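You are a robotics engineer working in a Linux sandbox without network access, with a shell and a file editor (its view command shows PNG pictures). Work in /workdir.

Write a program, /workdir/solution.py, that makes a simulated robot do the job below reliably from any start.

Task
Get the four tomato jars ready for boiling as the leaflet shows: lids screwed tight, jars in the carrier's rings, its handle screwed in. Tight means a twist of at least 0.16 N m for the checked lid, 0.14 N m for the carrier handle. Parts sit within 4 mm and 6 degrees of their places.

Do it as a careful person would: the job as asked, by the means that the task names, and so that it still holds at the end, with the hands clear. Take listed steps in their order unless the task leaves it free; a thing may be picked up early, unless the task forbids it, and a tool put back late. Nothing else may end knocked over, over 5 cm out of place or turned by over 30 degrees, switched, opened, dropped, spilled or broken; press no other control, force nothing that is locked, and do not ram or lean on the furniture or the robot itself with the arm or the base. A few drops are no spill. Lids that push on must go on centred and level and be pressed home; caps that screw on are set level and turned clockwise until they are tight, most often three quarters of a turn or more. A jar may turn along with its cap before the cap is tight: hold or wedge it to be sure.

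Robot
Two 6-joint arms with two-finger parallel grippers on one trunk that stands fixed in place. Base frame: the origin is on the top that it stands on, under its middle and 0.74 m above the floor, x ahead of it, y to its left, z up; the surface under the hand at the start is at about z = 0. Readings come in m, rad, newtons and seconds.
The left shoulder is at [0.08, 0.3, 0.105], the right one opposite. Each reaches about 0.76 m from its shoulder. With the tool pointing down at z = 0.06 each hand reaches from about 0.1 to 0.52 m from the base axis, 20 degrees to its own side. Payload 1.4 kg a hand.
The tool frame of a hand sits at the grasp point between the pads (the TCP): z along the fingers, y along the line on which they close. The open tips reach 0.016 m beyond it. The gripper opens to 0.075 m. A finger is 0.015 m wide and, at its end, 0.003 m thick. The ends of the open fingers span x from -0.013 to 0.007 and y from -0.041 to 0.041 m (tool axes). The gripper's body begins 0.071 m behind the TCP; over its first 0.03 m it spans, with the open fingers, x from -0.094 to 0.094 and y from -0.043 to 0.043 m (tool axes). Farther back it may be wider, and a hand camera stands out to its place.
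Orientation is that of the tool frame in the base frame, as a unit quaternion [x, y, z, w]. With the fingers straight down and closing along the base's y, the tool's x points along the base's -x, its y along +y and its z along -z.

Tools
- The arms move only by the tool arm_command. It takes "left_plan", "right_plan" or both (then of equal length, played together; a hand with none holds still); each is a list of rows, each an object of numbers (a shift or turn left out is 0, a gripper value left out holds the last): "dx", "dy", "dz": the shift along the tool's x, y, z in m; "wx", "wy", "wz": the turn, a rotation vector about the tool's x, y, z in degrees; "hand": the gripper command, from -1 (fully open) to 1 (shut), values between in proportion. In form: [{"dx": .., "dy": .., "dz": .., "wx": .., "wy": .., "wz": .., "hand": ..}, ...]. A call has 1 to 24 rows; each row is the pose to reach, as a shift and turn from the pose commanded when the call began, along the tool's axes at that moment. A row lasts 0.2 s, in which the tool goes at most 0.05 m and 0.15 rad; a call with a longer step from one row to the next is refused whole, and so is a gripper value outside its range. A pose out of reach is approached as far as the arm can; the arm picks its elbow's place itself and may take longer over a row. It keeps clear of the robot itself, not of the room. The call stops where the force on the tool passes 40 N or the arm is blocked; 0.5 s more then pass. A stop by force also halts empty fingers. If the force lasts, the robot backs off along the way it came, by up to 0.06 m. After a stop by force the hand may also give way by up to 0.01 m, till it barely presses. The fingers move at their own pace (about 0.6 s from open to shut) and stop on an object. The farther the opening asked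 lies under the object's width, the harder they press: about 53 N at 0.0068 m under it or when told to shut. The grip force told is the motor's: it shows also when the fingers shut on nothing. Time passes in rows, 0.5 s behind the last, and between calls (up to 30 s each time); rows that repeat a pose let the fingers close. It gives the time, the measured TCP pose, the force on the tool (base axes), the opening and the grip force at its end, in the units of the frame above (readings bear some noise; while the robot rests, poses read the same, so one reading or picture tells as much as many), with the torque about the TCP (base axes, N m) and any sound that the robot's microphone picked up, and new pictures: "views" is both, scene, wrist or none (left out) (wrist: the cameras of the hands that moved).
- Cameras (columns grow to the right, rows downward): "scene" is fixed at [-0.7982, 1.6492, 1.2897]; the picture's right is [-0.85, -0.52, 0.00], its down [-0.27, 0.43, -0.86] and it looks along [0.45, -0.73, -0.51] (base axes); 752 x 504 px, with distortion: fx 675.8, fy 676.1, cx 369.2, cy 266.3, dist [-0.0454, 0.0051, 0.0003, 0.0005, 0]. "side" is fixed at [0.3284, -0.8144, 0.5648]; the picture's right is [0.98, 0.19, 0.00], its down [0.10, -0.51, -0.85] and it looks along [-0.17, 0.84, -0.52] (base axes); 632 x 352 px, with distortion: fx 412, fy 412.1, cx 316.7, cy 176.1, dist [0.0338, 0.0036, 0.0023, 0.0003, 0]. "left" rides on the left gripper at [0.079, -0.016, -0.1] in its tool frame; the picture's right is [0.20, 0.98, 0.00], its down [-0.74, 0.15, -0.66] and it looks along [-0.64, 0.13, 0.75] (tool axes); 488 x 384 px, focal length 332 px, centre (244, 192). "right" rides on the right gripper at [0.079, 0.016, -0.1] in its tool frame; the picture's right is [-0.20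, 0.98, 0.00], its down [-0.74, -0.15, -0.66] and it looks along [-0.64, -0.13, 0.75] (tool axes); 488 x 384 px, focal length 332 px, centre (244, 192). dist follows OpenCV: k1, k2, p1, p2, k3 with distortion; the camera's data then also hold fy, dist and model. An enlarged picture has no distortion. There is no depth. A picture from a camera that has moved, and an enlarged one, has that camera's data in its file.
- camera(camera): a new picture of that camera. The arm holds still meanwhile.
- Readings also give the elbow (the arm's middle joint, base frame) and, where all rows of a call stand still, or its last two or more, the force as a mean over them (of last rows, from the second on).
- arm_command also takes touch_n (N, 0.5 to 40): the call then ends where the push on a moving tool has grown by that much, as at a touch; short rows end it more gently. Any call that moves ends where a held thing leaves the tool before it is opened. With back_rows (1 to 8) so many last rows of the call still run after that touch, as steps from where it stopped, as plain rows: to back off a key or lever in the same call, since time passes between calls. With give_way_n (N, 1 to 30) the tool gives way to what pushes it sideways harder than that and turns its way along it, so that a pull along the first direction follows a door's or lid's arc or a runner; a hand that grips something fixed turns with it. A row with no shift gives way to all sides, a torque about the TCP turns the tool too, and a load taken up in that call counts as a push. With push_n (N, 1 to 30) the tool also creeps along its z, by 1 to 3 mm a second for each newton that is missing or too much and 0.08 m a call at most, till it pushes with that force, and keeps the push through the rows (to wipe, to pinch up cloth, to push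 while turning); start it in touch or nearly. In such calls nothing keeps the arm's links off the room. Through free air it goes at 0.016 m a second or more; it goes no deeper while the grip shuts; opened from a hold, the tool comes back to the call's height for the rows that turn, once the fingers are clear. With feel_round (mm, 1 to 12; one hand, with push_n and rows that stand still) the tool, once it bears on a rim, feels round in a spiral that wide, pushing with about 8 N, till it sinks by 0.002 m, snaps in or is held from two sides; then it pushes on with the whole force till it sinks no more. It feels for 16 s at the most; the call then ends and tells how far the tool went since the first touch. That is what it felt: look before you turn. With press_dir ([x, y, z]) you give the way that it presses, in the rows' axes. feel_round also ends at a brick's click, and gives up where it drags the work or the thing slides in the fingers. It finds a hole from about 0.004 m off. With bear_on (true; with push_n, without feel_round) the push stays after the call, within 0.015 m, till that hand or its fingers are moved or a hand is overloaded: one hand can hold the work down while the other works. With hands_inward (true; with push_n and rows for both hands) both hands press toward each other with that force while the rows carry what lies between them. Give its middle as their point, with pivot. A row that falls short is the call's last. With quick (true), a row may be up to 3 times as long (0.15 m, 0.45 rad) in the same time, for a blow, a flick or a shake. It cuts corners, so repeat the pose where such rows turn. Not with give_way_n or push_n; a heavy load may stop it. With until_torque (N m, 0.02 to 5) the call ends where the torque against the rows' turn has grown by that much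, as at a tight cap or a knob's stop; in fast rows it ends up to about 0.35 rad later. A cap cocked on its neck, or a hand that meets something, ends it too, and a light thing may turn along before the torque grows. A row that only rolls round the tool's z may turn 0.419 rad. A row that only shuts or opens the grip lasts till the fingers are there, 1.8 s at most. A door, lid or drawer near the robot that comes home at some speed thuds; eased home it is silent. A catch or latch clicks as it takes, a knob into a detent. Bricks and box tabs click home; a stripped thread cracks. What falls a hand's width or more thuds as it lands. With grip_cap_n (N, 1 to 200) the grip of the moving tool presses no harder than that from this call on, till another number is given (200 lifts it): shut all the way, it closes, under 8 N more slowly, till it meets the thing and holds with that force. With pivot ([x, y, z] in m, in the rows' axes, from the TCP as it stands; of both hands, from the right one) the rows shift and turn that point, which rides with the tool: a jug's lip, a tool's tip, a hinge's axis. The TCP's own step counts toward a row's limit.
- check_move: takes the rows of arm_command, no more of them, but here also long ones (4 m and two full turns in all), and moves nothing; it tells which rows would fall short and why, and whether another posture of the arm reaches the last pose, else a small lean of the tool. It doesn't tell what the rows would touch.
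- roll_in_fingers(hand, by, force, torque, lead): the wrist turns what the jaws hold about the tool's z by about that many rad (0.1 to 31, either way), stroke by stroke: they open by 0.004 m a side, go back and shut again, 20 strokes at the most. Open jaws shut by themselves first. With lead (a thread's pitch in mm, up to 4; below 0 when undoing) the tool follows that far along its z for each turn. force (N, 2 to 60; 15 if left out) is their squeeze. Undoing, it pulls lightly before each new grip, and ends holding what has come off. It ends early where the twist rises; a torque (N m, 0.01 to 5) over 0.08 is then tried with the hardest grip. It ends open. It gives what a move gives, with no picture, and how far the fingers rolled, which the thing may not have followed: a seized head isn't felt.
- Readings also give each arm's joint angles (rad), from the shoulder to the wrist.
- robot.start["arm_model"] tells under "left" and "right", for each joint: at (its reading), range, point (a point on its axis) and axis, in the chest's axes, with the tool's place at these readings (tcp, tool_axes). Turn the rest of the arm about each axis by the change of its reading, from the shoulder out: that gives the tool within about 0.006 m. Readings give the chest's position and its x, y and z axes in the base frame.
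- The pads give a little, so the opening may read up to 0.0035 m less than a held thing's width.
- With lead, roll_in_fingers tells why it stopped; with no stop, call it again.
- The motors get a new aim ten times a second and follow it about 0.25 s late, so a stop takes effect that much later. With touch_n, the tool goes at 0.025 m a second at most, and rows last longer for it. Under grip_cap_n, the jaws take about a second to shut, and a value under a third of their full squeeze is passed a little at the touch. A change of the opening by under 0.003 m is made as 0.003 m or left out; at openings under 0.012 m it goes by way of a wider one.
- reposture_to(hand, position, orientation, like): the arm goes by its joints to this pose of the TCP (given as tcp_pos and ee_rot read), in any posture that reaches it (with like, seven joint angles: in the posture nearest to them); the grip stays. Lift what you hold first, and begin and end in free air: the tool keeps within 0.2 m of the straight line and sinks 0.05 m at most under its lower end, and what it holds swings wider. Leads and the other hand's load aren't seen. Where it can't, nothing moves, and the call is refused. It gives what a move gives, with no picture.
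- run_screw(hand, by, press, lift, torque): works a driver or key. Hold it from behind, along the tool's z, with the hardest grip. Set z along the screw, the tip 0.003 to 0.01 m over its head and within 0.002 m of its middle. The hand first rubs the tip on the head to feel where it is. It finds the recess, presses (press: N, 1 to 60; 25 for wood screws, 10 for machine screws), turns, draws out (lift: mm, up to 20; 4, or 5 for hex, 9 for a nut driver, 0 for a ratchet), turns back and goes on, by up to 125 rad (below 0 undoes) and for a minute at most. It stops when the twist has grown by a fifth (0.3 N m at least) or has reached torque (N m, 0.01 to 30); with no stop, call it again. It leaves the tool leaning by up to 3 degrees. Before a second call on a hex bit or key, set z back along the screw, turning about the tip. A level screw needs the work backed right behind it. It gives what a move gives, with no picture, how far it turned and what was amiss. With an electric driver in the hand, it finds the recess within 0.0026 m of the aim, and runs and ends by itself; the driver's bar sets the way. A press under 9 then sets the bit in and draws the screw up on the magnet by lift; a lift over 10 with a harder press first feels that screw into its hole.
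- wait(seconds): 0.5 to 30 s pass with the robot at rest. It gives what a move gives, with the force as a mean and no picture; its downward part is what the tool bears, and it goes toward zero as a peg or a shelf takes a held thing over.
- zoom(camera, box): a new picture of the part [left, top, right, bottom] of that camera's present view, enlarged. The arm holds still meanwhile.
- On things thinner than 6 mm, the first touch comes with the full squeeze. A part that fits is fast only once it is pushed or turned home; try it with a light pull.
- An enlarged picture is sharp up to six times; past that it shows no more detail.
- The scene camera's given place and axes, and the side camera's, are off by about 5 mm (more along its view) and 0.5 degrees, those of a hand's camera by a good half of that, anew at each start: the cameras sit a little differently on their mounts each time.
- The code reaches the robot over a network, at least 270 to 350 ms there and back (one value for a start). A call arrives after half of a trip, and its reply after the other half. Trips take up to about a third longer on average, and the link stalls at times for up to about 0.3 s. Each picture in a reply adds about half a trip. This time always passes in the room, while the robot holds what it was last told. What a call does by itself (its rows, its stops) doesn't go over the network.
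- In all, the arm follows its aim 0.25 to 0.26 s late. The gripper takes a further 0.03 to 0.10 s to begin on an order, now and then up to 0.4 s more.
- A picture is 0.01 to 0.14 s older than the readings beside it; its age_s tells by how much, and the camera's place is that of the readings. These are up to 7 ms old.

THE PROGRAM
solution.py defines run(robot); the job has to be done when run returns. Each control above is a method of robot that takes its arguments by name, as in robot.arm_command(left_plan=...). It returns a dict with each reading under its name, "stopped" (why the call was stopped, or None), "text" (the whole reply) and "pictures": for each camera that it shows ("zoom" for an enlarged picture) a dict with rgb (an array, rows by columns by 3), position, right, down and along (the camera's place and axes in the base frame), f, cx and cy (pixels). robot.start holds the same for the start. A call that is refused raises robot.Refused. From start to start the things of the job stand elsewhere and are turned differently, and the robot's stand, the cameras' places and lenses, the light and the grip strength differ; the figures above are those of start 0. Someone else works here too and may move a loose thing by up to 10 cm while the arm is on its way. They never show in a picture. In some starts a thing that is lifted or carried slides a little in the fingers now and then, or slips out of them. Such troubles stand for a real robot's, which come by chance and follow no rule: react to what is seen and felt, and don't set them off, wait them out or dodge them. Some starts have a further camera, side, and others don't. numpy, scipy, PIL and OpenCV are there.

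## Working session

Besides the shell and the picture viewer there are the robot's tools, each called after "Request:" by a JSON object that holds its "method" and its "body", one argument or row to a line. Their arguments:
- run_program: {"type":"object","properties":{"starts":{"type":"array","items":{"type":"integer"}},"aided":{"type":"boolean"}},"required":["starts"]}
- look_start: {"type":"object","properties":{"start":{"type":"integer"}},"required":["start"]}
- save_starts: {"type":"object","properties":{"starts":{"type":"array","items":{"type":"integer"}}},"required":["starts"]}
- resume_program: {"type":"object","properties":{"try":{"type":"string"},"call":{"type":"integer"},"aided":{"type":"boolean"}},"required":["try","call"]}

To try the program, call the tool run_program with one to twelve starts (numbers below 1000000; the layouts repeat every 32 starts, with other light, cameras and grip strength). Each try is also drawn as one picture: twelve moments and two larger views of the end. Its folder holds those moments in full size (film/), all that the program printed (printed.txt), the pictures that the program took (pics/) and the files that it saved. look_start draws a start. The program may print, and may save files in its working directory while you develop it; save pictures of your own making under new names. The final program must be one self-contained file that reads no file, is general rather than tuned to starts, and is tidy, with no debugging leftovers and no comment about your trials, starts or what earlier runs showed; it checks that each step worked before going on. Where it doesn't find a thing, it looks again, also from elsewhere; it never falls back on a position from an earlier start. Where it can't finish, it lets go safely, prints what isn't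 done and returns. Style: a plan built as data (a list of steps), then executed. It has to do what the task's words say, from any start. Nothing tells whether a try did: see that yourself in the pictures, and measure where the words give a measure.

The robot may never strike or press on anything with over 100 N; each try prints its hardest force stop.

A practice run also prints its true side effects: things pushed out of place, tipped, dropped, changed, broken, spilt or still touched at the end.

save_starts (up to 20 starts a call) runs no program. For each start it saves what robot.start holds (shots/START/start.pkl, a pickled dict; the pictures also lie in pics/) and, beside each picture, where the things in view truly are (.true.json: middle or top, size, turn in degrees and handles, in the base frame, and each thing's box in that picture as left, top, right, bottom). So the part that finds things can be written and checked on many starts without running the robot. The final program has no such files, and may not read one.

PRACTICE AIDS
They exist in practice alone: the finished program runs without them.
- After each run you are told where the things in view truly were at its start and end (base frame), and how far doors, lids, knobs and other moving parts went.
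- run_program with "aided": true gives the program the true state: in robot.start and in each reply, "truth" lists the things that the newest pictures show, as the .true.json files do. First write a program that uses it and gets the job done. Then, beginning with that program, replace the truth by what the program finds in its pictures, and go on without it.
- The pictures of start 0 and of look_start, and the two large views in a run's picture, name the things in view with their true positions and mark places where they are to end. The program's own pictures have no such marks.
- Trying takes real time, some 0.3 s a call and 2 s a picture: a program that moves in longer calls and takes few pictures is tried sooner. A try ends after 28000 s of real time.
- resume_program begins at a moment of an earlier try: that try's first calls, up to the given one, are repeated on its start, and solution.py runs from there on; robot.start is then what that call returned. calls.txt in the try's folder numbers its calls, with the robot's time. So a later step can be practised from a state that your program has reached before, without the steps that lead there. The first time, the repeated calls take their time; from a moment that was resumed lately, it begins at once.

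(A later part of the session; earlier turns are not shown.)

```bash
cd /workdir && cat src/a_geom.py src/b_space.py src/c_arm.py
```

```text
import contextlib
import copy
import itertools

import cv2
import numpy as np
from scipy import ndimage
from scipy.optimize import least_squares
from scipy.spatial import cKDTree
from scipy.spatial.transform import Rotation

# ---------------------------------------------------------------------------
# The parts (m)
# ---------------------------------------------------------------------------

JAR_R, JAR_H = 0.028, 0.082
LID_R, LID_H, CHECKS = 0.027, 0.012, 0.00972
HANDLE_L, KNOB_R, KNOB_L, SOCKET_R, SOCKET_L, ROD_R = 0.138, 0.0155, 0.028, 0.012, 0.018, 0.005
PLATE_R, PLATE_H, RING_R, RING_TOP = 0.092, 0.009, 0.033, 0.031
STUD_TOP, THREAD_TOP = 0.022, 0.015
BOARD_H, BOARD_HALF, PEG_AT = 0.010, np.array([0.13, 0.10]), 0.086
TRIVET_H, TRIVET_HALF = 0.022, 0.083
RINGS = 0.0403 * np.array([[1, 1, 0], [-1, 1, 0], [-1, -1, 0], [1, -1, 0]])
RING_HOLES = np.array([[r * np.cos(a), r * np.sin(a), PLATE_H] for r, a in [(0, 0)] + [(0.017, k * np.pi / 3) for k in range(6)]])
HOLES = (RINGS[:, None] + RING_HOLES).reshape(-1, 3)

# ---------------------------------------------------------------------------
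# Poses: 4 x 4 matrices, singly or in stacks
# ---------------------------------------------------------------------------

X, Y, Z = np.eye(3)
inv = np.linalg.inv
rad = np.radians
CIRCLE = np.array([[np.cos(a), np.sin(a), 0] for a in np.arange(48) * np.pi / 24])


def norm(v):
    return np.linalg.norm(v, axis=-1)


def unit(v):
    return v / np.maximum(norm(v), 1e-12)[..., None]


def angle(a, b):
    return np.arccos(np.clip((unit(a) * unit(b)).sum(-1), -1, 1))


def rot(axis, a):
    """Rotation matrices about the coordinate axis 0, 1 or 2."""
    a = np.asarray(a, float)
    i, j = (axis + 1) % 3, (axis + 2) % 3
    R = np.zeros(a.shape + (3, 3))
    R[..., axis, axis] = 1
    R[..., i, i] = R[..., j, j] = np.cos(a)
    R[..., j, i] = np.sin(a)
    R[..., i, j] = -R[..., j, i]
    return R


def pose(p=(0, 0, 0), R=np.eye(3)):
    p, R = np.asarray(p, float), np.asarray(R, float)
    T = np.zeros(np.broadcast_shapes(p.shape[:-1], R.shape[:-2]) + (4, 4))
    T[..., :3, :3], T[..., :3, 3], T[..., 3, 3] = R, p, 1
    return T


def turn(axis, a):
    return pose(R=rot(axis, a))


def twist(x):
    """The pose with shift x[:3] and rotation vector x[3:]."""
    return pose(x[..., :3], Rotation.from_rotvec(x[..., 3:]).as_matrix())


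def untwist(T):
    return np.concatenate([T[..., :3, 3], Rotation.from_matrix(T[..., :3, :3]).as_rotvec()], -1)


def apply(T, points):
    return points @ np.swapaxes(T[..., :3, :3], -1, -2) + (T[..., None, :3, 3] if T.ndim > 2 else T[:3, 3])


def frame(p, axis):
    """A pose at p with its z along the axis and its y level."""
    z = unit(np.asarray(axis, float))
    y = unit(np.cross(Z, z)) if abs(z[2]) < 0.999999 else Y
    return pose(p, np.column_stack([np.cross(y, z), y, z]))


def raised(T, by):
    return pose(by * Z) @ T


def backed(T, by):
    return T @ pose(-by * Z)


def between(A, B, step, step_turn=0.1):
    """Poses on the straight way from A (left out) to B."""
    d = untwist(inv(A) @ B)
    n = int(max(1, np.ceil(norm(d[:3]) / step - 1e-6), np.ceil(norm(d[3:]) / step_turn - 1e-6)))
    return A @ twist(np.arange(1, n + 1)[:, None] / n * d)


def grid(*axes):
    """All combinations of the given values, one array for each axis."""
    return [a.ravel() for a in np.meshgrid(*axes, indexing="ij")]


# ---------------------------------------------------------------------------
# Arm kinematics
# ---------------------------------------------------------------------------

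SIDE = {"left": 1.0, "right": -1.0}
OTHER = {"left": "right", "right": "left"}
Q_MIN = np.array([-2.583, -1.536, 0.035, -1.536, 0.035, -2.059])
Q_MAX = np.array([3.019, 2.059, 3.054, 1.536, 3.107, 2.059])
UPPER_ARM, FOREARM, WRIST = 0.264, np.array([-0.06, 0, 0.245]), 0.074
WRIST_TO_TCP = np.array([0.044, 0, 0.1662])
OPENING, TIP = 0.075, 0.016


def foot(hand):
    return np.array([0.06, SIDE[hand] * 0.3, 0.105])


def links(hand, q):
    """Places of shoulder, elbow, both wrist joints and TCP, and the six links' axes."""
    s, q = SIDE[hand], np.asarray(q, float)
    R = [rot(2, -s * q[..., 0])]
    for axis, a in [(1, q[..., 1]), (1, q[..., 2]), (1, q[..., 3]),
                    (0, s * (np.pi / 2 - q[..., 4])), (2, -s * q[..., 5])]:
        R.append(R[-1] @ rot(axis, a))
    P = [foot(hand) + R[0] @ (0.02 * X)]
    for k, arm in [(1, UPPER_ARM * Z), (2, FOREARM), (3, WRIST * Z), (5, WRIST_TO_TCP)]:
        P.append(P[-1] + R[k] @ arm)
    return P, R


def forward(hand, q):
    P, R = links(hand, q)
    return pose(P[-1], R[-1])


def inverse(hand, T):
    """Joint angles for tool poses, and how far each stays from a limit (below 0: out of reach)."""
    s, R = SIDE[hand], T[..., :3, :3]
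    w = T[..., :3, 3] - R @ WRIST_TO_TCP - foot(hand)
    swing, out = np.arctan2(w[..., 1], w[..., 0]), norm(w[..., :2])
    R = rot(2, -swing) @ R
    pitch = np.arctan2(R[..., 0, 2], R[..., 2, 2])
    yaw = -np.arcsin(np.clip(R[..., 1, 2], -1, 1))
    R = rot(0, -yaw) @ rot(1, -pitch) @ R
    roll = np.arctan2(R[..., 1, 0], R[..., 0, 0])
    r, h = out - 0.02 - WRIST * np.sin(pitch), w[..., 2] - WRIST * np.cos(pitch)
    a, b = UPPER_ARM, norm(FOREARM)
    bend = np.arccos(np.clip((r * r + h * h - a * a - b * b) / (2 * a * b), -1, 1))
    shoulder = np.arctan2(r, h) - np.arctan2(b * np.sin(bend), a + b * np.cos(bend))
    elbow = bend - np.arctan2(FOREARM[0], FOREARM[2])
    wrist = (pitch - shoulder - elbow + np.pi) % (2 * np.pi) - np.pi
    q = np.stack([-s * swing, shoulder, elbow, wrist, np.pi / 2 - s * yaw, -s * roll], -1)
    slack = np.minimum(q - Q_MIN, Q_MAX - q).min(-1)
    return q, np.minimum.reduce([slack, bend - 0.25, 4 * (out - 0.06), 1.3 - np.abs(yaw)])


def jacobian(hand, q):
    """How the tool shifts and turns with each joint, and the TCP."""
    P, R = links(hand, q)
    s = SIDE[hand]
    axes = np.stack([-s * R[0][..., 2], R[1][..., 1], R[2][..., 1], R[3][..., 1], -s * R[4][..., 0], -s * R[5][..., 2]], -2)
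    levers = P[4][..., None, :] - np.stack([P[0] - 0.02 * R[0][..., 0], P[0], P[1], P[2], P[3], P[3]], -2)
    return np.swapaxes(np.concatenate([np.cross(axes, levers), axes], -1), -1, -2), P[4]


def gravity_torque(hand, q, load=0.0):
    """Rough torques (N m) that the arm's weight and a load (kg) put on the joints."""
    P, R = links(hand, q)
    s = SIDE[hand]
    masses = [(1, 1.0, (P[0] + P[1]) / 2), (2, 0.9, (P[1] + P[2]) / 2), (3, 0.45, (P[2] + P[3]) / 2),
              (5, 0.7, P[3] + R[5] @ [0.005, 0, 0.07]), (5, load, P[4])]
    joints = [(1, P[0], R[1][..., 1]), (2, P[1], R[2][..., 1]), (3, P[2], R[3][..., 1]),
              (4, P[3], -s * R[4][..., 0]), (5, P[3], -s * R[5][..., 2])]
    torque = np.zeros(np.shape(q))
    for j, at, axis in joints:
        moment = sum(m * (c - at) for k, m, c in masses if k >= j)
        torque[..., j] = 9.81 * (moment[..., 0] * axis[..., 1] - moment[..., 1] * axis[..., 0])
    return torque
from a_geom import *  # DEV
# ---------------------------------------------------------------------------
# Free space: the robot as spheres, the things round it as distance functions
# ---------------------------------------------------------------------------

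FINGER = np.array([(x, z, r) for z, r, xs in [
    (0.014, 0.002, (0.005, -0.003, -0.011)),
    (0.002, 0.003, (0.004, -0.009, -0.022)),
    (-0.012, 0.0045, (0.003, -0.016, -0.035)),
    (-0.028, 0.0065, (0.001, -0.015, -0.032, -0.050)),
    (-0.045, 0.009, (-0.001, -0.022, -0.045, -0.066)),
    (-0.060, 0.012, (-0.003, -0.024, -0.045, -0.066, -0.085))] for x in xs])
PALM = np.array([(x, y, -0.081, 0.017) for x in (-0.08, -0.056, -0.032, -0.008) for y in (-0.032, 0, 0.032)]
                + [(-0.044, 0, z, 0.032) for z in (-0.11, -0.14, -0.17)]
                + [(-0.083, 0, -0.1, 0.019), (0.087, -0.017, -0.109, 0.019), (0.06, -0.013, -0.114, 0.008),
                   (0.035, -0.01, -0.117, 0.008), (0.01, -0.007, -0.12, 0.008)])
NOTHING = np.zeros((0, 4))


def hand_spheres(hand, width):
    """Rows of x, y, z and radius in the tool frame; the fingers come first."""
    x, z, r = FINGER.T
    fingers = [np.column_stack([x, s * (width / 2 + r), z, r]) for s in (1, -1)]
    return np.vstack(fingers + [PALM * [1, SIDE[hand], 1, 1]])


def arm_spheres(hand, q):
    """Centres and radii for wrist, forearm and upper arm."""
    P, R = links(hand, q)
    parts = [(P[3] + R[3] @ [-0.055, 0, 0], 0.044), (P[2] + R[3] @ [0, 0.015, 0], 0.042),
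             (P[2] + R[3] @ [0, -0.015, 0], 0.042), (P[1] + R[2] @ [-0.03, 0, 0.02], 0.05)]
    parts += [(P[1] + R[2] @ [-0.06, 0, z], 0.036) for z in (0.06, 0.11, 0.16, 0.2)]
    parts += [(P[0] + R[1] @ (z * Z), 0.04) for z in (0.06, 0.11, 0.16, 0.21)] + [(P[1], 0.05)]
    return np.stack([c for c, _ in parts], -2), np.array([r for _, r in parts])


def cylinder(T, radius, low, high):
    """Distance to a cylinder along the z of T, from low to high."""
    def distance(points):
        p = (points - T[:3, 3]) @ T[:3, :3]
        a = np.hypot(p[..., 0], p[..., 1]) - radius
        b = np.abs(p[..., 2] - (low + high) / 2) - (high - low) / 2
        return np.hypot(np.maximum(a, 0), np.maximum(b, 0)) + np.minimum(np.maximum(a, b), 0)
    return distance


def box(T, low, high):
    low, high = np.array(low), np.array(high)

    def distance(points):
        d = np.abs((points - T[:3, 3]) @ T[:3, :3] - (low + high) / 2) - (high - low) / 2
        return norm(np.maximum(d, 0)) + np.minimum(d.max(-1), 0)
    return distance


def balls(spheres):
    """Distance to spheres (rows of x, y, z, radius), up to 0.09 m."""
    sizes = np.digitize(spheres[:, 3], [0.005, 0.013, 0.025, 0.04, 0.053, 0.08])
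    trees = [(cKDTree(spheres[sizes == size, :3]), np.r_[spheres[sizes == size, 3], 0]) for size in np.unique(sizes)]

    def distance(points):
        nearest = [(tree.query(points, distance_upper_bound=0.09 + radii.max()), radii) for tree, radii in trees]
        return np.minimum(np.minimum.reduce([gap - radii[k] for (gap, k), radii in nearest]), 0.09)
    return distance


def level(height):
    return lambda points: points[..., 2] - height


MAST = [cylinder(pose(), 0.065, 0, 0.1), cylinder(frame(0.06 * Z, [-0.28, 0, 1]), 0.055, 0, 1.0)]
# Going by its readings, the robot keeps its hands out of these spheres round the arms' feet.
GUARDS = np.array([(0.06, s * 0.3 + y, z, r) for s in (1, -1) for y, z, r in [(-0.07, 0.02, 0.055), (0.07, 0.02, 0.055), (0, 0.1, 0.061)]])


class Space:
    """Where one arm may be, with a given opening and load, among given shapes."""

    def __init__(self, arm, shapes, width=OPENING, load=NOTHING):
        self.arm, self.hand, self.shapes = arm, arm.hand, shapes
        hand = hand_spheres(arm.hand, width)
        hand[2 * len(FINGER):, 3] += 0.004
        self.bare, self.tool = hand, np.vstack([hand, load])

    def clearance(self, q):
        """The least distance to the shapes and to the arm's own foot and upper arm."""
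        q = np.atleast_2d(q)
        if len(q) > 1500:
            return np.concatenate([self.clearance(part) for part in np.array_split(q, len(q) // 1000 + 1)])
        P, R = links(self.hand, q)
        arm, arm_radii = arm_spheres(self.hand, q)
        centres = np.concatenate([apply(pose(P[4], R[5]), self.tool[:, :3]), arm], 1)
        radii = np.r_[self.tool[:, 3], arm_radii + 0.004]
        least = np.minimum.reduce([(shape(centres) - radii).min(-1) for shape in self.shapes])
        near = norm(P[4][:, None] - GUARDS[:, :3]).min(1) < 0.22
        if near.any():
            read = apply(forward(self.hand, self.arm.read_joints(q[near], 1)), self.bare[:, :3])
            gaps = np.minimum.reduce([norm(read - guard[:3]) - guard[3] for guard in GUARDS]) - self.bare[:, 3]
            least[near] = np.minimum(least[near], gaps.min(1))
        n = len(self.tool) + 3
        p = (centres[:, :n] - P[0][:, None]) @ R[0]
        base = cylinder(pose([-0.02, 0, -0.105]), 0.037, 0, 0.07)(p)
        shoulder = cylinder(turn(0, np.pi / 2), 0.036, -0.042, 0.042)(p)
        upper = cylinder(pose(), 0.034, 0, UPPER_ARM)((centres[:, :n] - P[0][:, None]) @ R[1])
        return np.minimum(least, (np.minimum.reduce([base, shoulder, upper]) - radii[:n]).min(-1) - 0.003)

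    def rate(self, T, slack=0.03):
        """Joint angles and clearance for a stack of tool poses; -1 where out of reach."""
        q, spare = self.arm.reach(T)
        clear = np.full(len(T), -1.0)
        if (spare > slack).any():
            clear[spare > slack] = self.clearance(q[spare > slack])
        return q, clear

    def route(self, start, goal, margin, rng):
        """Corners of a way in joint space that keeps the margin, less only close to its ends."""
        ends = np.array([start, goal])
        tight = np.minimum(self.clearance(ends) - 0.003, margin)
        slack = min(self.arm.reach(forward(self.hand, ends))[1].min(), 0.02) - 0.01
        reach = np.array([0.4, 0.4, 0.35, 0.25, 0.2, 0.1])

        def free(a, b):
            q = a + (b - a) * np.linspace(0, 1, int(np.abs(b - a) @ reach / 0.015) + 2)[:, None]
            need = np.minimum(margin, (tight + 0.1 * np.abs(q[:, None] - ends) @ reach).min(1))
            if (self.clearance(q[::-4]) < need[::-4]).any():
                return False
            again, spare = self.arm.reach(forward(self.hand, q))
            return np.abs(again - q).max() < 1e-3 and spare.min() > slack and (self.clearance(q) >= need).all()

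        def shortened(way):
            corners = [way[0]]
            while len(way) > 1:
                way = way[next(k for k in range(len(way) - 1, 0, -1) if k == 1 or free(way[0], way[k])):]
                corners.append(way[0])
            return corners

        if free(start, goal):
            return [start, goal]
        # Two trees of ways grow from the ends, by steps that tend upward and into open space, until they meet.
        trees = [[start]], [[goal]]
        for k in range(600):
            tree, other = trees[k % 2], trees[1 - k % 2]
            way = tree[int(len(tree) * rng.uniform() ** 0.7)]
            steps = rng.normal([0, -0.8, 0, 0.2, 0, 0], 1, (8, 6)) * rng.choice([0.04, 0.1, 0.25])
            options = np.clip(way[-1] + steps, Q_MIN + 0.05, Q_MAX - 0.04)
            q = options[np.minimum(self.clearance(options), margin + 0.01).argmax()]
            if free(way[-1], q):
                tree.append(way + [q])
                for far in (other[0], min(other, key=lambda far: np.abs(far[-1] - q) @ reach)):
                    if free(q, far[-1]):
                        return shortened((way + [q] + far[::-1])[::-1 if k % 2 else 1])
        return None
from b_space import *  # DEV
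# ---------------------------------------------------------------------------
# An arm with its camera. Poses are true ones; the arm's errors are taken out here.
# ---------------------------------------------------------------------------

# Joint offsets (6), joint give for each N m (6), camera mount (6), shift and turn of the work space (6).
ERROR_MEAN = np.r_[np.zeros(6), rad([0, 0.06, 0.13, 0.45, 1.0, 0.8]), np.zeros(12)]
ERROR_SPREAD = np.r_[rad([0.5, 0.5, 0.5, 4, 2, 2.5]), rad([1e-3, 0.04, 0.07, 0.2, 0.3, 0.3]),
                     0.003, 0.003, 0.003, rad([0.3, 0.3, 0.3]), 0.02, 0.007, 0.004, rad([0.4, 1.0, 0.4])]
HOME = np.array([0, 0.433, 1.27, 1.44, 1.566, 0])
FELL_SHORT = "out of reach"


class Trouble(Exception):
    """A step did not work out."""


class NoWay(Trouble):
    """An arm can't get to where it is wanted."""


def camera_pose(picture):
    axes = np.column_stack([picture["right"], picture["down"], picture["along"]])
    return pose(picture["position"], Rotation.from_matrix(axes).as_matrix())


class View:
    """A picture from a hand's camera."""

    def __init__(self, arm, picture):
        self.arm, self.load, self.width = arm, arm.load, arm.width
        self.rgb, self.f = picture["rgb"], picture["f"]
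        self.centre = np.array([picture["cx"], picture["cy"]]) - 0.5
        self.free = self.open_area().astype(np.uint8) * 255
        self.q = inverse(arm.hand, camera_pose(picture) @ inv(arm.given_mount))[0]
        self.refresh()

    def refresh(self):
        self.tool = self.arm.true_pose(self.q, self.load)
        self.T = self.tool @ self.arm.mount

    def project(self, points, T=None):
        T = self.T if T is None else T
        p = (points - T[:3, 3]) @ T[:3, :3]
        return p[..., :2] / np.maximum(p[..., 2:], 1e-3) * self.f + self.centre

    def rays(self, pixels):
        p = (np.asarray(pixels, float) - self.centre) / self.f
        return unit(np.concatenate([p, np.ones(p.shape[:-1] + (1,))], -1) @ self.T[:3, :3].T)

    def on_level(self, pixels, height):
        rays = self.rays(pixels)
        return self.T[:3, 3] + rays * (height - self.T[2, 3]) / np.minimum(rays[..., 2:], -1e-3)

    def open_area(self):
        """The pixels that the hand itself leaves free."""
        hidden = np.zeros(self.rgb.shape[:2], np.uint8)
        n = len(FINGER)
        for part in np.split(hand_spheres(self.arm.hand, self.width)[:2 * n + 12], [n, 2 * n]):
            hull = np.vstack([part[:, :3] + (part[:, 3:] + 0.001) * d for d in np.r_[np.eye(3), -np.eye(3)]])
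            hull = hull[apply(inv(self.arm.mount), hull)[:, 2] > 0.01]
            pixels = self.project(hull, self.arm.mount).astype(np.int32)
            cv2.fillConvexPoly(hidden, cv2.convexHull(pixels), 1)
        return hidden == 0

    def hide(self, spheres):
        """Mark the pixels that these spheres (rows of x, y, z, radius) cover."""
        for *centre, radius in spheres:
            way = np.array(centre) - self.T[:3, 3]
            if angle(way, self.T[:3, 2]) + np.arcsin(min(radius / norm(way), 1)) < 1.45:
                rim = apply(frame(centre, way), radius * CIRCLE[::4] / np.sqrt(1 - (radius / norm(way)) ** 2))
                cv2.fillConvexPoly(self.free, self.project(rim).astype(np.int32), 0)


class Arm:
    def __init__(self, robot, hand):
        self.robot, self.hand = robot, hand
        self.errors = ERROR_MEAN.copy()
        self.held, self.white = None, np.ones(3)
        self.take_readings(robot.start)
        self.aim = self.read
        self.trim = np.zeros(6)
        self.lens = robot.start["pictures"][hand]
        self.given_mount = inv(self.read) @ camera_pose(self.lens)

    def take_readings(self, reply):
        def get(name):
            return np.array(reply[f"{self.hand}_{name}"])
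        self.read = pose(get("tcp_pos"), Rotation.from_quat(get("ee_rot")).as_matrix())
        self.force, self.torque = get("force"), get("torque")
        self.width, self.grip_force = float(get("width")), float(get("grip_force"))

    def joint_error(self, q, load, errors):
        J, tcp = jacobian(self.hand, q)
        drift = np.concatenate([errors[18:21] + np.cross(errors[21:], tcp - [0.4, 0.3 * SIDE[self.hand], 0.13]),
                                np.broadcast_to(errors[21:], tcp.shape)], -1)
        Jt = np.swapaxes(J, -1, -2)
        dq = (Jt @ np.linalg.solve(J @ Jt + 1e-5 * np.eye(6), drift[..., None]))[..., 0]
        dq = dq * 0.15 / np.maximum(np.abs(dq).max(-1, keepdims=True), 0.15)
        return errors[:6] + errors[6:12] * gravity_torque(self.hand, q, load) + dq

    def true_pose(self, q, load, errors=None):
        return forward(self.hand, q + self.joint_error(q, load, self.errors if errors is None else errors))

    @property
    def load(self):
        return self.held.thing.kind.weight if self.held else 0.0

    @property
    def mount(self):
        return self.given_mount @ twist(self.errors[12:18])

    @property
    def T(self):
        return self.true_pose(inverse(self.hand, self.read)[0], self.load)

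    @property
    def q(self):
        return inverse(self.hand, self.T)[0]

    def read_joints(self, q, rounds=5):
        """What the joints read when they truly are at q."""
        read = q
        for _ in range(rounds):
            read = q - self.joint_error(read, self.load, self.errors)
        return read

    def reach(self, T):
        """True joint angles for tool poses, and how far they and their readings stay from a limit."""
        q, slack = inverse(self.hand, T)
        near = slack > 0
        if near.any():
            read = self.read_joints(q[near], 2)
            slack[near] = np.minimum(slack[near], np.minimum(read - Q_MIN, Q_MAX - read).min(-1))
        return q, slack

    def send(self, aims, grip=None, **options):
        """Play rows to the given motor aims; returns why they were stopped, or None."""
        for first in range(0, len(aims), 24):
            part = aims[first:first + 24]
            steps = untwist(inv(self.aim) @ part) * np.r_[np.ones(3), np.full(3, np.degrees(1))]
            rows = [dict(zip(("dx", "dy", "dz", "wx", "wy", "wz"), map(float, step))) for step in steps]
            if grip is not None:
                rows[0]["hand"] = float(np.clip(grip, -1, 1))
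            try:
                self.reply = self.robot.arm_command(**{self.hand + "_plan": rows}, **options)
            except self.robot.Refused as refusal:
                raise Trouble(f"a move was refused: {refusal}")
            self.take_readings(self.reply)
            stopped = self.reply["stopped"] or (FELL_SHORT if FELL_SHORT in self.reply["text"] else None)
            self.aim = part[-1]
            if stopped or "push_n" in options:
                self.aim, self.trim = self.read, np.zeros(6)
            if self.held and self.width < self.held.grip.width - 0.006:
                name, self.held = self.held.thing.kind.name, None
                raise Trouble(f"the {name} slipped out of the fingers")
            if stopped:
                return stopped
        return None

    def play(self, poses, **options):
        """Go through true poses, one a row."""
        aims = forward(self.hand, np.clip(self.read_joints(inverse(self.hand, poses)[0]) + self.trim, Q_MIN, Q_MAX))
        return self.send(np.concatenate([between(self.aim, aims[0], 0.048, 0.145), aims[1:]]), **options)

    def glide(self, T, step=0.02, **options):
        return self.play(between(self.T, T, step), **options)

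    def follow(self, way, step=0.04, grip=None):
        """Go along the corners of a way in joint space, starting and ending gently; tells whether it got there."""
        q = np.vstack([np.linspace(a, b, 40) for a, b in zip(way, way[1:])])
        moves = untwist(inv(forward(self.hand, q[:-1])) @ forward(self.hand, q[1:]))
        rows = np.maximum.reduce([norm(moves[:, :3]) / step, norm(moves[:, 3:]) / 0.135,
                                  np.abs(np.diff(q, axis=0)).max(1) / 0.2])
        along = np.r_[0, np.cumsum(rows)]
        marks = np.r_[np.linspace(0.5, along[-1] - 0.4, int(np.ceil(along[-1])) + 1) if along[-1] > 1 else [], along[-1]]
        poses = forward(self.hand, np.column_stack([np.interp(marks, along, column) for column in q.T]))
        self.trim = np.zeros(6)
        stopped = self.play(poses, grip=grip)
        if stopped and stopped != FELL_SHORT:
            raise Trouble(f"the {self.hand} arm was stopped on its way: {stopped}")
        self.aim = self.aim @ twist(0.4 * untwist(inv(self.aim) @ self.read))
        return np.abs(self.q - way[-1]).max() < 0.15

    def settle(self, T, within=0.0008, tries=7):
        """Make up for sag and friction until the readings say that the tool is at T, or that it presses on something.

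        Joints that stick and then jump get smaller corrections, and more tolerance, with each try."""
        for k in range(tries):
            off = untwist(inv(self.T) @ T)
            if max(norm(off[:3]), norm(off[3:]) / 12) < within + 0.0005 * max(k - 2, 0) or self.force @ unit((self.T - T)[:3, 3]) > 17:
                return
            self.trim = np.clip(inverse(self.hand, self.aim)[0] - inverse(self.hand, self.read)[0], -0.1, 0.1)
            if self.play((self.T @ twist(off * (1 if k < 2 else 0.6)))[None]) not in (None, FELL_SHORT):
                raise Trouble(f"the {self.hand} arm met something")

    def feel_toward(self, T, step=0.005):
        """Go slowly to T; tells whether something was met. Friction stops the arm too, so it tries again after a stop."""
        touch, left = 12, np.inf
        while self.glide(T, step, touch_n=touch):
            was, left = left, norm((self.T - T)[:3, 3])
            if left > was - 0.003 or "other arm" in self.reply["text"]:
                return True
            touch, step = 16, 0.0025
        return False

    def pressing(self, force):
        return {"push_n": force, "press_dir": [float(v) for v in -self.T[2, :3]]}

    def press(self, force, rows):
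        """Push down with a force for so many rows; returns how far the tool sank."""
        height = self.T[2, 3]
        self.send(np.array(rows * [self.aim]), **self.pressing(force))
        return height - self.T[2, 3]

    def lower(self, floor):
        """Sink under a light push; tells whether the tool came to rest above this height."""
        while self.T[2, 3] > floor:
            if self.press(4, 14) < 0.002:
                return True
        return False

    def set_grip(self, width, **options):
        self.send(self.aim[None], grip=1 - 2 * width / OPENING, **options)

    def look(self, at=None, radius=0.0):
        """A picture; enlarged round a point if one is given."""
        if at is not None:
            p = apply(inv(self.T @ self.mount), at)
            full = self.lens
            size = np.array(full["rgb"].shape[1::-1])
            half = size / 2 * max(2 * radius * full["f"] / p[2] / size[1], 1 / 5)
            if p[2] > 0 and half[0] < 0.45 * size[0]:
                mid = np.clip(p[:2] / p[2] * full["f"] + [full["cx"], full["cy"]], half, size - half)
                corners = [int(v) for v in np.r_[mid - half, mid + half]]
                return View(self, self.robot.zoom(camera=self.hand, box=corners)["pictures"]["zoom"])
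        return View(self, self.robot.camera(camera=self.hand)["pictures"][self.hand])
```

```bash
cd /workdir && cat src/d_calib.py src/e_see.py
```

```text
from c_arm import *  # DEV
# ---------------------------------------------------------------------------
# The carrier's drain holes: they place the carrier and calibrate the arms
# ---------------------------------------------------------------------------


def sample(image, pixels, border=0):
    """The picture's values at a 2-d array of pixel positions."""
    pixels = np.clip(pixels, -9, 9999).astype(np.float32)
    return cv2.remap(image, pixels[..., 0], pixels[..., 1], cv2.INTER_LINEAR, borderValue=(border,) * 4)


def chart(centre, half, cell, height):
    """The points of a level square, as rows (y) of columns (x)."""
    x, y = np.meshgrid(np.arange(-half, half, cell) + centre[0], np.arange(-half, half, cell) + centre[1])
    return np.stack([x, y, np.full_like(x, height)], -1)


def peaks(score, size, least):
    """Rows and columns of the local maxima, the strongest first."""
    top = (score >= cv2.dilate(score, np.ones((size, size), np.uint8))) & (score > least)
    rows, columns = np.nonzero(top)
    order = np.argsort(-score[rows, columns])
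    return rows[order], columns[order]


def dark_spots(view, centre, half):
    """Pixels of hole-sized dark spots on a grey ground."""
    cell = 0.0006
    points = chart(centre, half, cell, PLATE_H)
    pixels = view.project(points)
    flat = sample(view.rgb.astype(np.float32), pixels)
    seen = cv2.erode(sample(view.free, pixels), np.ones((11, 11))) > 250
    light = np.log(flat.mean(-1) + 10)
    soft = cv2.GaussianBlur(light, (0, 0), 1.3)
    around = [np.roll(soft, (round(8.5 * np.sin(a)), round(8.5 * np.cos(a))), (0, 1)) for a in np.arange(12) * np.pi / 6]
    contrast = np.min(around, 0) - cv2.GaussianBlur(light, (0, 0), 2.2)
    ground = cv2.GaussianBlur(flat, (0, 0), 6)
    grey = (ground[..., 0] - ground[..., 2]) < 0.33 * ground[..., 0]
    spots = []
    for row, column in list(zip(*peaks(contrast * (seen & grey), 11, 0.1)))[:80]:
        near = np.s_[row - 8:row + 9, column - 8:column + 9]
        if soft[near].shape == (17, 17):
            depth = np.clip((soft[row, column] + contrast[row, column] - soft[near]) / contrast[row, column] - 0.25, 0, 0.5)
            depth *= norm(np.moveaxis(np.mgrid[-8:9, -8:9], 0, -1)) < 8.3
            if depth.sum() > 15:
                spots.append((points[near] * depth[..., None]).sum((0, 1)) / depth.sum())
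    return view.project(np.reshape(spots, (-1, 3)))


class Sighting:
    """The camera's pose in the carrier's frame, as the holes in one picture give it."""

    def __init__(self, view, camera, weight, holes):
        self.view, self.camera, self.weight, self.holes = view, camera, weight, holes

    def carrier(self, like=None):
        """The carrier's pose; of its two alike turns the one nearer to a given pose."""
        if like is not None and (self.view.T @ inv(self.camera))[:3, 0] @ like[:3, 0] < 0:
            self.camera = turn(2, np.pi) @ self.camera
        return self.view.T @ inv(self.camera)


def laid_flat(T, height=0.0):
    return pose([T[0, 3], T[1, 3], height], rot(2, np.arctan2(T[1, 0], T[0, 0])))


def sight_carrier(view, near, half=0.14, least=13):
    spots = dark_spots(view, near, half)
    if len(spots) < least:
        return None
    flat = view.on_level(spots, PLATE_H)
    flat_tree, pixel_tree = cKDTree(flat), cKDTree(spots)
    guesses = []
    for yaw in rad(np.arange(0, 180, 4)):
        model = HOLES @ rot(2, yaw).T
        middles = (flat[:, None] - model[::7]).reshape(-1, 3)
        votes = np.exp(-(flat_tree.query(middles[:, None] + model, distance_upper_bound=0.012)[0] / 0.005) ** 2).sum(1)
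        guesses += [(votes[k], pose(middles[k], rot(2, yaw))) for k in np.argsort(-votes)[:3]]
    scale = view.f / norm(view.T[:3, 3] - flat.mean(0))
    best = None
    for _, guess in sorted(guesses, key=lambda g: -g[0])[:10]:
        camera, shift = inv(guess) @ view.T, np.zeros(6)
        for tolerance in (0.007, 0.004, 0.002, 0.001):
            gap, match = pixel_tree.query(view.project(HOLES, camera @ twist(shift)))
            used = gap < max(tolerance * scale, 1.0)
            if used.sum() < 0.6 * least:
                break

            def misfit(x):
                pixels = view.project(HOLES[used], camera @ twist(x)) - spots[match[used]]
                return np.r_[pixels.ravel() / np.hypot(0.25, 0.00012 * scale), x / 0.1]
            fit = least_squares(misfit, shift, method="lm")
            shift = fit.x
        else:
            rings = len(set(np.nonzero(used)[0] // 7))
            score = used.sum() - 0.1 * fit.cost
            if used.sum() >= least and rings >= 3 and (best is None or score > best[0]):
                best = score, camera @ twist(shift), fit.jac, used
    if best is None:
        return None
    _, camera, jacobian, used = best
    doubt = inv(jacobian.T @ jacobian) + np.diag(np.r_[np.full(3, 0.0004), np.full(3, rad(0.1))] ** 2)
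    sighting = Sighting(view, camera, np.linalg.cholesky(inv(doubt)).T, used)
    return sighting if angle(sighting.carrier()[:3, 2], Z) < rad(12) else None


def track_carrier(view, carrier, rings):
    """The carrier's likeliest pose after a shift; how many holes of these empty rings show there, and how many fail to."""
    spots = view.on_level(dark_spots(view, carrier[:3, 3], 0.2), PLATE_H)
    tree, holes = cKDTree(np.r_[spots, [Z]]), (rings[:, None] + RING_HOLES).reshape(-1, 3)

    def best(options, blur):
        points = apply(options, holes)
        hit = np.exp(-(tree.query(points, distance_upper_bound=0.01)[0] / blur) ** 2)
        hits, misses = hit.sum(1), ((1 - hit) * (sample(view.free, view.project(points)) > 250)).sum(1)
        change = untwist(inv(carrier) @ options)
        k = np.argmax(hits - 0.5 * misses - 12 * norm(change[:, :3]) - 1.2 * np.abs(change[:, 5]))
        return options[k], hits[k], misses[k]
    turned = pose(R=carrier[:3, :3]) @ turn(2, rad(np.arange(-24, 25, 4)))
    options = pose(spots * [1, 1, 0])[:, None, None] @ turned[:, None] @ pose(-rings)
    found = best(np.r_[[carrier], options.reshape(-1, 4, 4)], 0.005)
    for step in (0.001, 0.0003):
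        x, y, arc = grid(*[step * np.arange(-5, 6)] * 3)
        found = best(found[0] @ pose(np.column_stack([x, y, 0 * x]), rot(2, arc / 0.06)), 2 * step + 0.0013)
    return found


def calibrate(arms, sightings, carrier):
    """Fit the arms' errors and the carrier's pose to the sightings; those that don't agree are left out."""
    n = len(ERROR_MEAN)
    for sighting in sightings:
        sighting.carrier(carrier)
    sightings = sorted(sightings, key=lambda s: arms.index(s.view.arm))

    def misfit(x):
        C = carrier @ twist(np.r_[x[0], x[1], 0, 0, 0, x[2]])
        parts, priors = [], [x[3:]]
        for arm, z in zip(arms, x[3:].reshape(-1, n)):
            errors = ERROR_MEAN + ERROR_SPREAD * z
            group = [s for s in sightings if s.view.arm is arm]
            tools = arm.true_pose(np.array([HOME] + [s.view.q for s in group]), 0.0, errors)
            priors.append((tools[0] - forward(arm.hand, HOME))[:3, 3] / 0.002)
            if group:
                off = untwist(inv(C @ np.array([s.camera for s in group])) @ tools[1:] @ arm.given_mount @ twist(errors[12:18]))
                off = np.einsum("nij,nj->ni", np.array([s.weight for s in group]), off)
                parts.append((off / (1 + (norm(off)[:, None] / 6) ** 2) ** 0.25).ravel())
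        return np.concatenate(parts + priors)
    x = np.r_[np.zeros(3), *[(arm.errors - ERROR_MEAN) / ERROR_SPREAD for arm in arms]]
    while sightings:
        x = least_squares(misfit, x, method="lm", ftol=1e-4).x
        worst = norm(misfit(x)[:6 * len(sightings)].reshape(-1, 6))
        if worst.max() < 6:
            break
        del sightings[worst.argmax()]
    for arm, z in zip(arms, x[3:].reshape(-1, n)):
        arm.errors = ERROR_MEAN + ERROR_SPREAD * z
    for sighting in sightings:
        sighting.view.refresh()
    return carrier @ twist(np.r_[x[0], x[1], 0, 0, 0, x[2]]), sightings
from d_calib import *  # DEV
# ---------------------------------------------------------------------------
# Colours
# ---------------------------------------------------------------------------


def ramp(value, zero, one):
    return np.clip((value - zero) / (one - zero), 0, 1)


def white_of(views):
    """A camera's colour cast, from the paper, the steel and the table's wood in its pictures."""
    pixels = np.vstack([view.rgb[::4, ::4].reshape(-1, 3) for view in views]).astype(float)
    pixels = pixels[(pixels.max(1) < 250) & (pixels.min(1) > 25)]
    blue = pixels[:, 2] / pixels.sum(1) * (pixels.min(1) > 110)
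    white = np.array([1.04, 1.02, 0.94])
    if (blue > 0.28).sum() > 500:
        white = np.median(pixels[blue > np.percentile(blue[blue > 0.28], 40)], 0)
    r, g, b = (pixels / white).T
    wood = 3 * g - 2 * b - r > 0.05 * (r + g + b)
    if wood.sum() > 500:
        white[1] /= np.clip(np.percentile(((r + b) / (2 * g))[wood], 70), 0.95, 1.05)
    return white / white.mean()


class Tones:
    """How red, how like wood and how dark a view is at given pixels, and whether these are in sight."""

    def __init__(self, view, pixels):
        flat = pixels.reshape(-1, pixels.shape[-2], 2)
        colour = sample(view.rgb, flat).reshape(pixels.shape[:-1] + (3,)) / view.arm.white.astype(np.float32)
        r, g, b = np.moveaxis(colour, -1, 0)
        total = r + g + b + 25
        self.red, self.wood = (r - 2 * g + b) / total, (3 * g - 2 * b - r) / total
        self.pure_red = (r - np.maximum(g, b)) / (r + 8)
        self.dark = np.log((3 * np.percentile(view.rgb[::16, ::16], 70) + 25) / total)
        self.free = sample(view.free, flat).reshape(total.shape) > 250


def plain(tones):
    return ramp(tones.wood, 0.075, 0.015)


def checked(tones):
    return ramp(tones.wood, 0.13, 0.02)


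def tomato(tones):
    return ramp(tones.red, 0.0, 0.4)


def behind_glass(tones):
    return ramp(tones.wood, 0.05, -0.1)


def dark(tones):
    return ramp(tones.dark, 0.5, 1.3)


def black(tones):
    return (ramp(tones.wood, 0.09, 0.03) + dark(tones)) / 2


def glow(view, point):
    """How pure the purest patch of red is that a view shows round a point."""
    tones = Tones(view, view.project(apply(frame(point, view.T[:3, 3] - point), chart((0, 0), 0.02, 0.001, 0.0))))
    return cv2.blur(tones.pure_red * tones.free, (9, 9))[4:-4, 4:-4].max()


# ---------------------------------------------------------------------------
# Fitting outlines. A model lists cylinders along z: radius, low, high, colour.
# Without length it is a disc; with low above high, a disc sunk under a rim.
# ---------------------------------------------------------------------------

LID_TOP = [(0.0249, LID_H / 2, LID_H / 2, checked)]
JAR_TOP = [(0.0212, JAR_H / 2, 0.0345, tomato)]
JAR_SIDE = [(0.024, -0.036, 0.024, behind_glass), (0.021, 0.024, 0.036, behind_glass)]
# Bare steel mirrors the table along its edges, so it looks thinner than it is.
HANDLE_SIDE = [(0.0152, 0.044, 0.068, black), (0.0033, -0.048, 0.040, plain), (0.0098, -0.069, -0.0525, plain)]
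KNOB_TOP = [(0.0152, 0.044, 0.068, dark)]
STUD_END = [(0.003, PLATE_H - STUD_TOP, -0.0012, None), (0.002, 0, 0, None)]
SOCKET_END = [(0.0119, 0, 0.0147, None), (0.0119, 0.0147, 0.0147, None), (ROD_R, 0.02, 0.04, None)]


def outline(model, eye):
    """For each cylinder, the points of its outline from the eye, and the outline's direction there."""
    across = np.cross(Z, CIRCLE)
    for k, (radius, low, high, _) in enumerate(model):
        side = CIRCLE @ eye > radius
        if low >= high:
            shown = np.abs(CIRCLE @ eye - radius) * radius * (eye[2] - low) > (low - high) * norm(eye[:2]) ** 2 / 2
            shown &= eye[2] - low > 0.2 * norm(eye)
            yield (radius * CIRCLE + np.where(side, low, high)[:, None] * Z)[shown], across[shown]
            continue
        tops, bottoms = side != (eye[2] > high), side != (eye[2] < low)
        step = 1 if radius > 0.02 else 2
        points = [(radius * CIRCLE[tops] + high * Z)[::step], (radius * CIRCLE[bottoms] + low * Z)[::step]]
        along = [across[tops][::step], across[bottoms][::step]]
        if norm(eye[:2]) > 1.2 * radius:
            heights = np.arange(low + 0.002, high, 0.004)[:, None] * Z
            for sign in (1, -1):
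                a = np.arctan2(eye[1], eye[0]) + sign * np.arccos(radius / norm(eye[:2]))
                points.append(radius * rot(2, a)[:, 0] + heights)
                along.append(np.tile(Z, (len(heights), 1)))
        points, along = np.vstack(points), np.vstack(along)
        shown = np.ones(len(points), bool)
        rays = points[:, None] + unit(eye - points)[:, None] * np.arange(-0.15, 0.15, 0.003)[:, None]
        for other in model[:k] + model[k + 1:]:
            shown &= cylinder(pose(), *other[:3])(rays).min(1) > 0.001
        yield points[shown], along[shown]


def edges(view, model, T, shift, within):
    """Outline points in sight, their outward normals in the picture, how far out the edge lies, and if one does."""
    eye = apply(inv(T), view.T[:3, 3])
    scale = view.f / norm(eye)
    step = max(0.0004 * scale, 0.5)
    half = int(max(within * scale, 1.5) / step + 1)
    offsets = np.arange(-half - 3, half + 3) * step + step / 2
    found = []
    for (points, along), (_, low, high, colour) in zip(outline(model, eye), model):
        if not len(points):
            continue
        pixels = view.project(apply(T, points))
        ways = unit(view.project(apply(T, points + 1e-4 * along)) - pixels)
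        normals = ways[:, ::-1] * [1, -1]
        normals *= np.sign(((pixels - view.project(apply(T, (low + high) / 2 * Z))) * normals).sum(1))[:, None]
        lines = pixels[:, None] + shift[:2] + normals[:, None] * (offsets[:, None] + shift[2])
        tones = Tones(view, lines + ways[:, None] * np.array([-2, 0, 2])[:, None, None, None] * step)
        profile = colour(tones).mean(0)
        drop = ndimage.correlate1d(profile, np.array([2, 3, 3, -3, -3, -2]) / 8, axis=1)[:, 3:-2]
        drop *= ndimage.minimum_filter1d(tones.free.all(0), 6, axis=1)[:, 3:-2]
        at = np.clip((drop * (1 - 0.4 * np.linspace(-1, 1, 2 * half + 1) ** 2)).argmax(1), 1, 2 * half - 1)
        before, peak, after = (drop[np.arange(len(at)), at + k] for k in (-1, 0, 1))
        fine = np.clip((after - before) / np.maximum(4 * peak - 2 * before - 2 * after, 1e-3), -1, 1)
        sight = tones.free[1, :, half:half + 6].all(1)
        found.append([part[sight] for part in (points, normals, (at - half + fine) * step, peak > 0.2)])
    return [np.concatenate(parts) for parts in zip(*found)] or [np.zeros((0, 3)), np.zeros((0, 2)), np.zeros(0), np.zeros(0, bool)]


def fit_outline(model, guess, views, spread, within=0.012, trust_last=False):
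    """The pose whose outline best fits the edges in the views, with a share of fitting points for each view.

    spread is how far the guess may be off: level, in height, in heading (rad) and in slope (rad)."""
    T, shifts = guess, np.zeros((len(views), 3))
    level_axis = np.cross(Z, guess[:3, 2])
    axes = guess[:3, :3] if norm(level_axis) < 0.5 else frame(Z, guess[:3, 2])[:3, :3]
    moves = np.zeros((5, 6))
    moves[:3, :3], moves[3:, 3:] = np.diag(np.array(spread)[[0, 0, 1]]), (axes[:, :2] * spread[2:]).T
    loose = np.reshape([[0.003 * view.f, 0.003 * view.f, 0.35] for view in views], (-1, 3))
    if trust_last:
        loose[-1, :2] *= 0.1
    x = np.zeros(5 + loose.size)

    def posed(x):
        move = x[..., :5] @ moves
        return pose(guess[:3, 3] + move[..., :3], twist(move)[..., :3, :3] @ guess[:3, :3])
    for within in np.maximum(within * np.array([1, 0.7, 0.45, 0.3, 0.2, 0.1, 0.1]), 0.002):
        rows, gaps, doubts, shares = [np.zeros((0, len(x)))], [[]], [[]], []
        nearby = posed(x[:5] + 1e-3 * np.eye(5))
        for k, view in enumerate(views):
            points, normals, gap, hit = edges(view, model, T, shifts[k], within)
            scale = view.f / norm(view.T[:3, 3] - T[:3, 3])
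            shares.append(((hit & (np.abs(gap) < max(0.0012 * scale, 1.0))).sum(), len(hit)))
            change = view.project(apply(nearby, points[hit])) - view.project(apply(T, points[hit]))
            J = np.zeros((hit.sum(), len(x)))
            J[:, :5] = (change * normals[hit]).sum(-1).T / 1e-3
            J[:, 5 + 3 * k:8 + 3 * k] = np.column_stack([normals, np.ones(len(hit))])[hit] * loose[k]
            rows.append(J)
            gaps.append(gap[hit])
            doubts.append(np.full(hit.sum(), np.hypot(0.7, max(0.0005, within / 5) * scale)))
        J, gap, doubt = np.vstack(rows), np.concatenate(gaps), np.concatenate(doubts)
        step = np.zeros(len(x))
        for _ in range(5):
            weight = 1 / (doubt ** 2 + (gap - J @ step) ** 2)
            step = np.linalg.solve(J.T * weight @ J + np.eye(len(x)), J.T @ (weight * gap) - x)
        x += step
        T, shifts = posed(x), x[5:].reshape(-1, 3) * loose
    return T, np.reshape(shares, (-1, 2))


def fit_checks(view, T):
    """A lid's pose from the checks on its top, which show a tilt better than its outline does; None if they don't fit.

    Their contrast is evened out, and where glare washes them out they do not count."""
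    disc = chart((0, 0), 0.022, 0.001, LID_H / 2)
    tones = Tones(view, view.project(apply(T, disc)))
    inside = tones.free & (norm(disc[..., :2]) < 0.022)

    def local_mean(values):
        return ndimage.gaussian_filter(values * inside, 4.5) / (ndimage.gaussian_filter(1.0 * inside, 4.5) + 1e-6)
    red = tones.pure_red - local_mean(tones.pure_red)
    contrast = np.sqrt(local_mean(red ** 2)) * inside
    used = contrast > 0.25 * contrast.max()
    if used.sum() < 400:
        return None
    red, rays = red[used] / (contrast[used] + 0.02), apply(T, disc[used]) - view.T[:3, 3]
    spread = np.array([0.003, 0.003, 0.003, 0.15, 0.15, 0])

    def misfit(x):
        local = inv(T @ twist(x * spread) @ turn(2, x[5]))
        eye, ways = apply(local, view.T[:3, 3]), rays @ local[:3, :3].T
        spots = (eye + ways * (LID_H / 2 - eye[2]) / ways[:, 2:])[:, :2]
        return np.r_[0.82 * np.tanh(2 * np.sin(spots * 2 * np.pi / CHECKS)).sum(1) - red / red.std(), x[:5]]
    heading = min(rad(np.arange(0, 360, 4)), key=lambda a: norm(misfit(np.r_[np.zeros(5), a])))
    best = min((least_squares(misfit, [0, 0, 0, 0, tilt, heading], max_nfev=20) for tilt in (-1.5, 0, 1.5)), key=lambda fit: fit.cost)
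    return T @ twist(best.x * spread) if best.fun.std() < 0.6 else None


def match_edges(view, model, near, reach, before=None):
    """Where, level with a near place, an upright model lies best on a picture's edges, and how well (up to 1).

    Edges that an earlier picture from the same place shows too do not count."""
    scale = view.f / norm(view.T[:3, 3] - near)

    def slopes(view):
        light = cv2.GaussianBlur(np.log(view.rgb.astype(np.float32).mean(-1) + 40), (0, 0), 0.0002 * scale)
        return np.dstack(np.gradient(light)[::-1]) * np.float32(0.001 * scale)
    slope = slopes(view)
    if before is not None:
        slope *= np.minimum(norm(slope - slopes(before)) / (norm(slope) + 1e-3), 1)[..., None]
    for step in (reach / 40, 0.00003):
        parts = [part for body in model for part in outline([body], view.T[:3, 3] - near)]
        points, along = (np.vstack(rows) for rows in zip(*parts))
        ways = unit(view.project(near + points + 1e-4 * along) - view.project(near + points))
        places = chart(near, 40 * step, step, near[2]).reshape(-1, 3)
        there = sample(slope, view.project(places[:, None] + points))
        strength = np.abs((there * ways[:, ::-1] * [1, -1]).sum(-1)) - np.abs((there * ways).sum(-1))
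        score = (strength / (norm(there) + 0.15)).mean(1)
        near = places[score.argmax()]
    return near, score.max()
```

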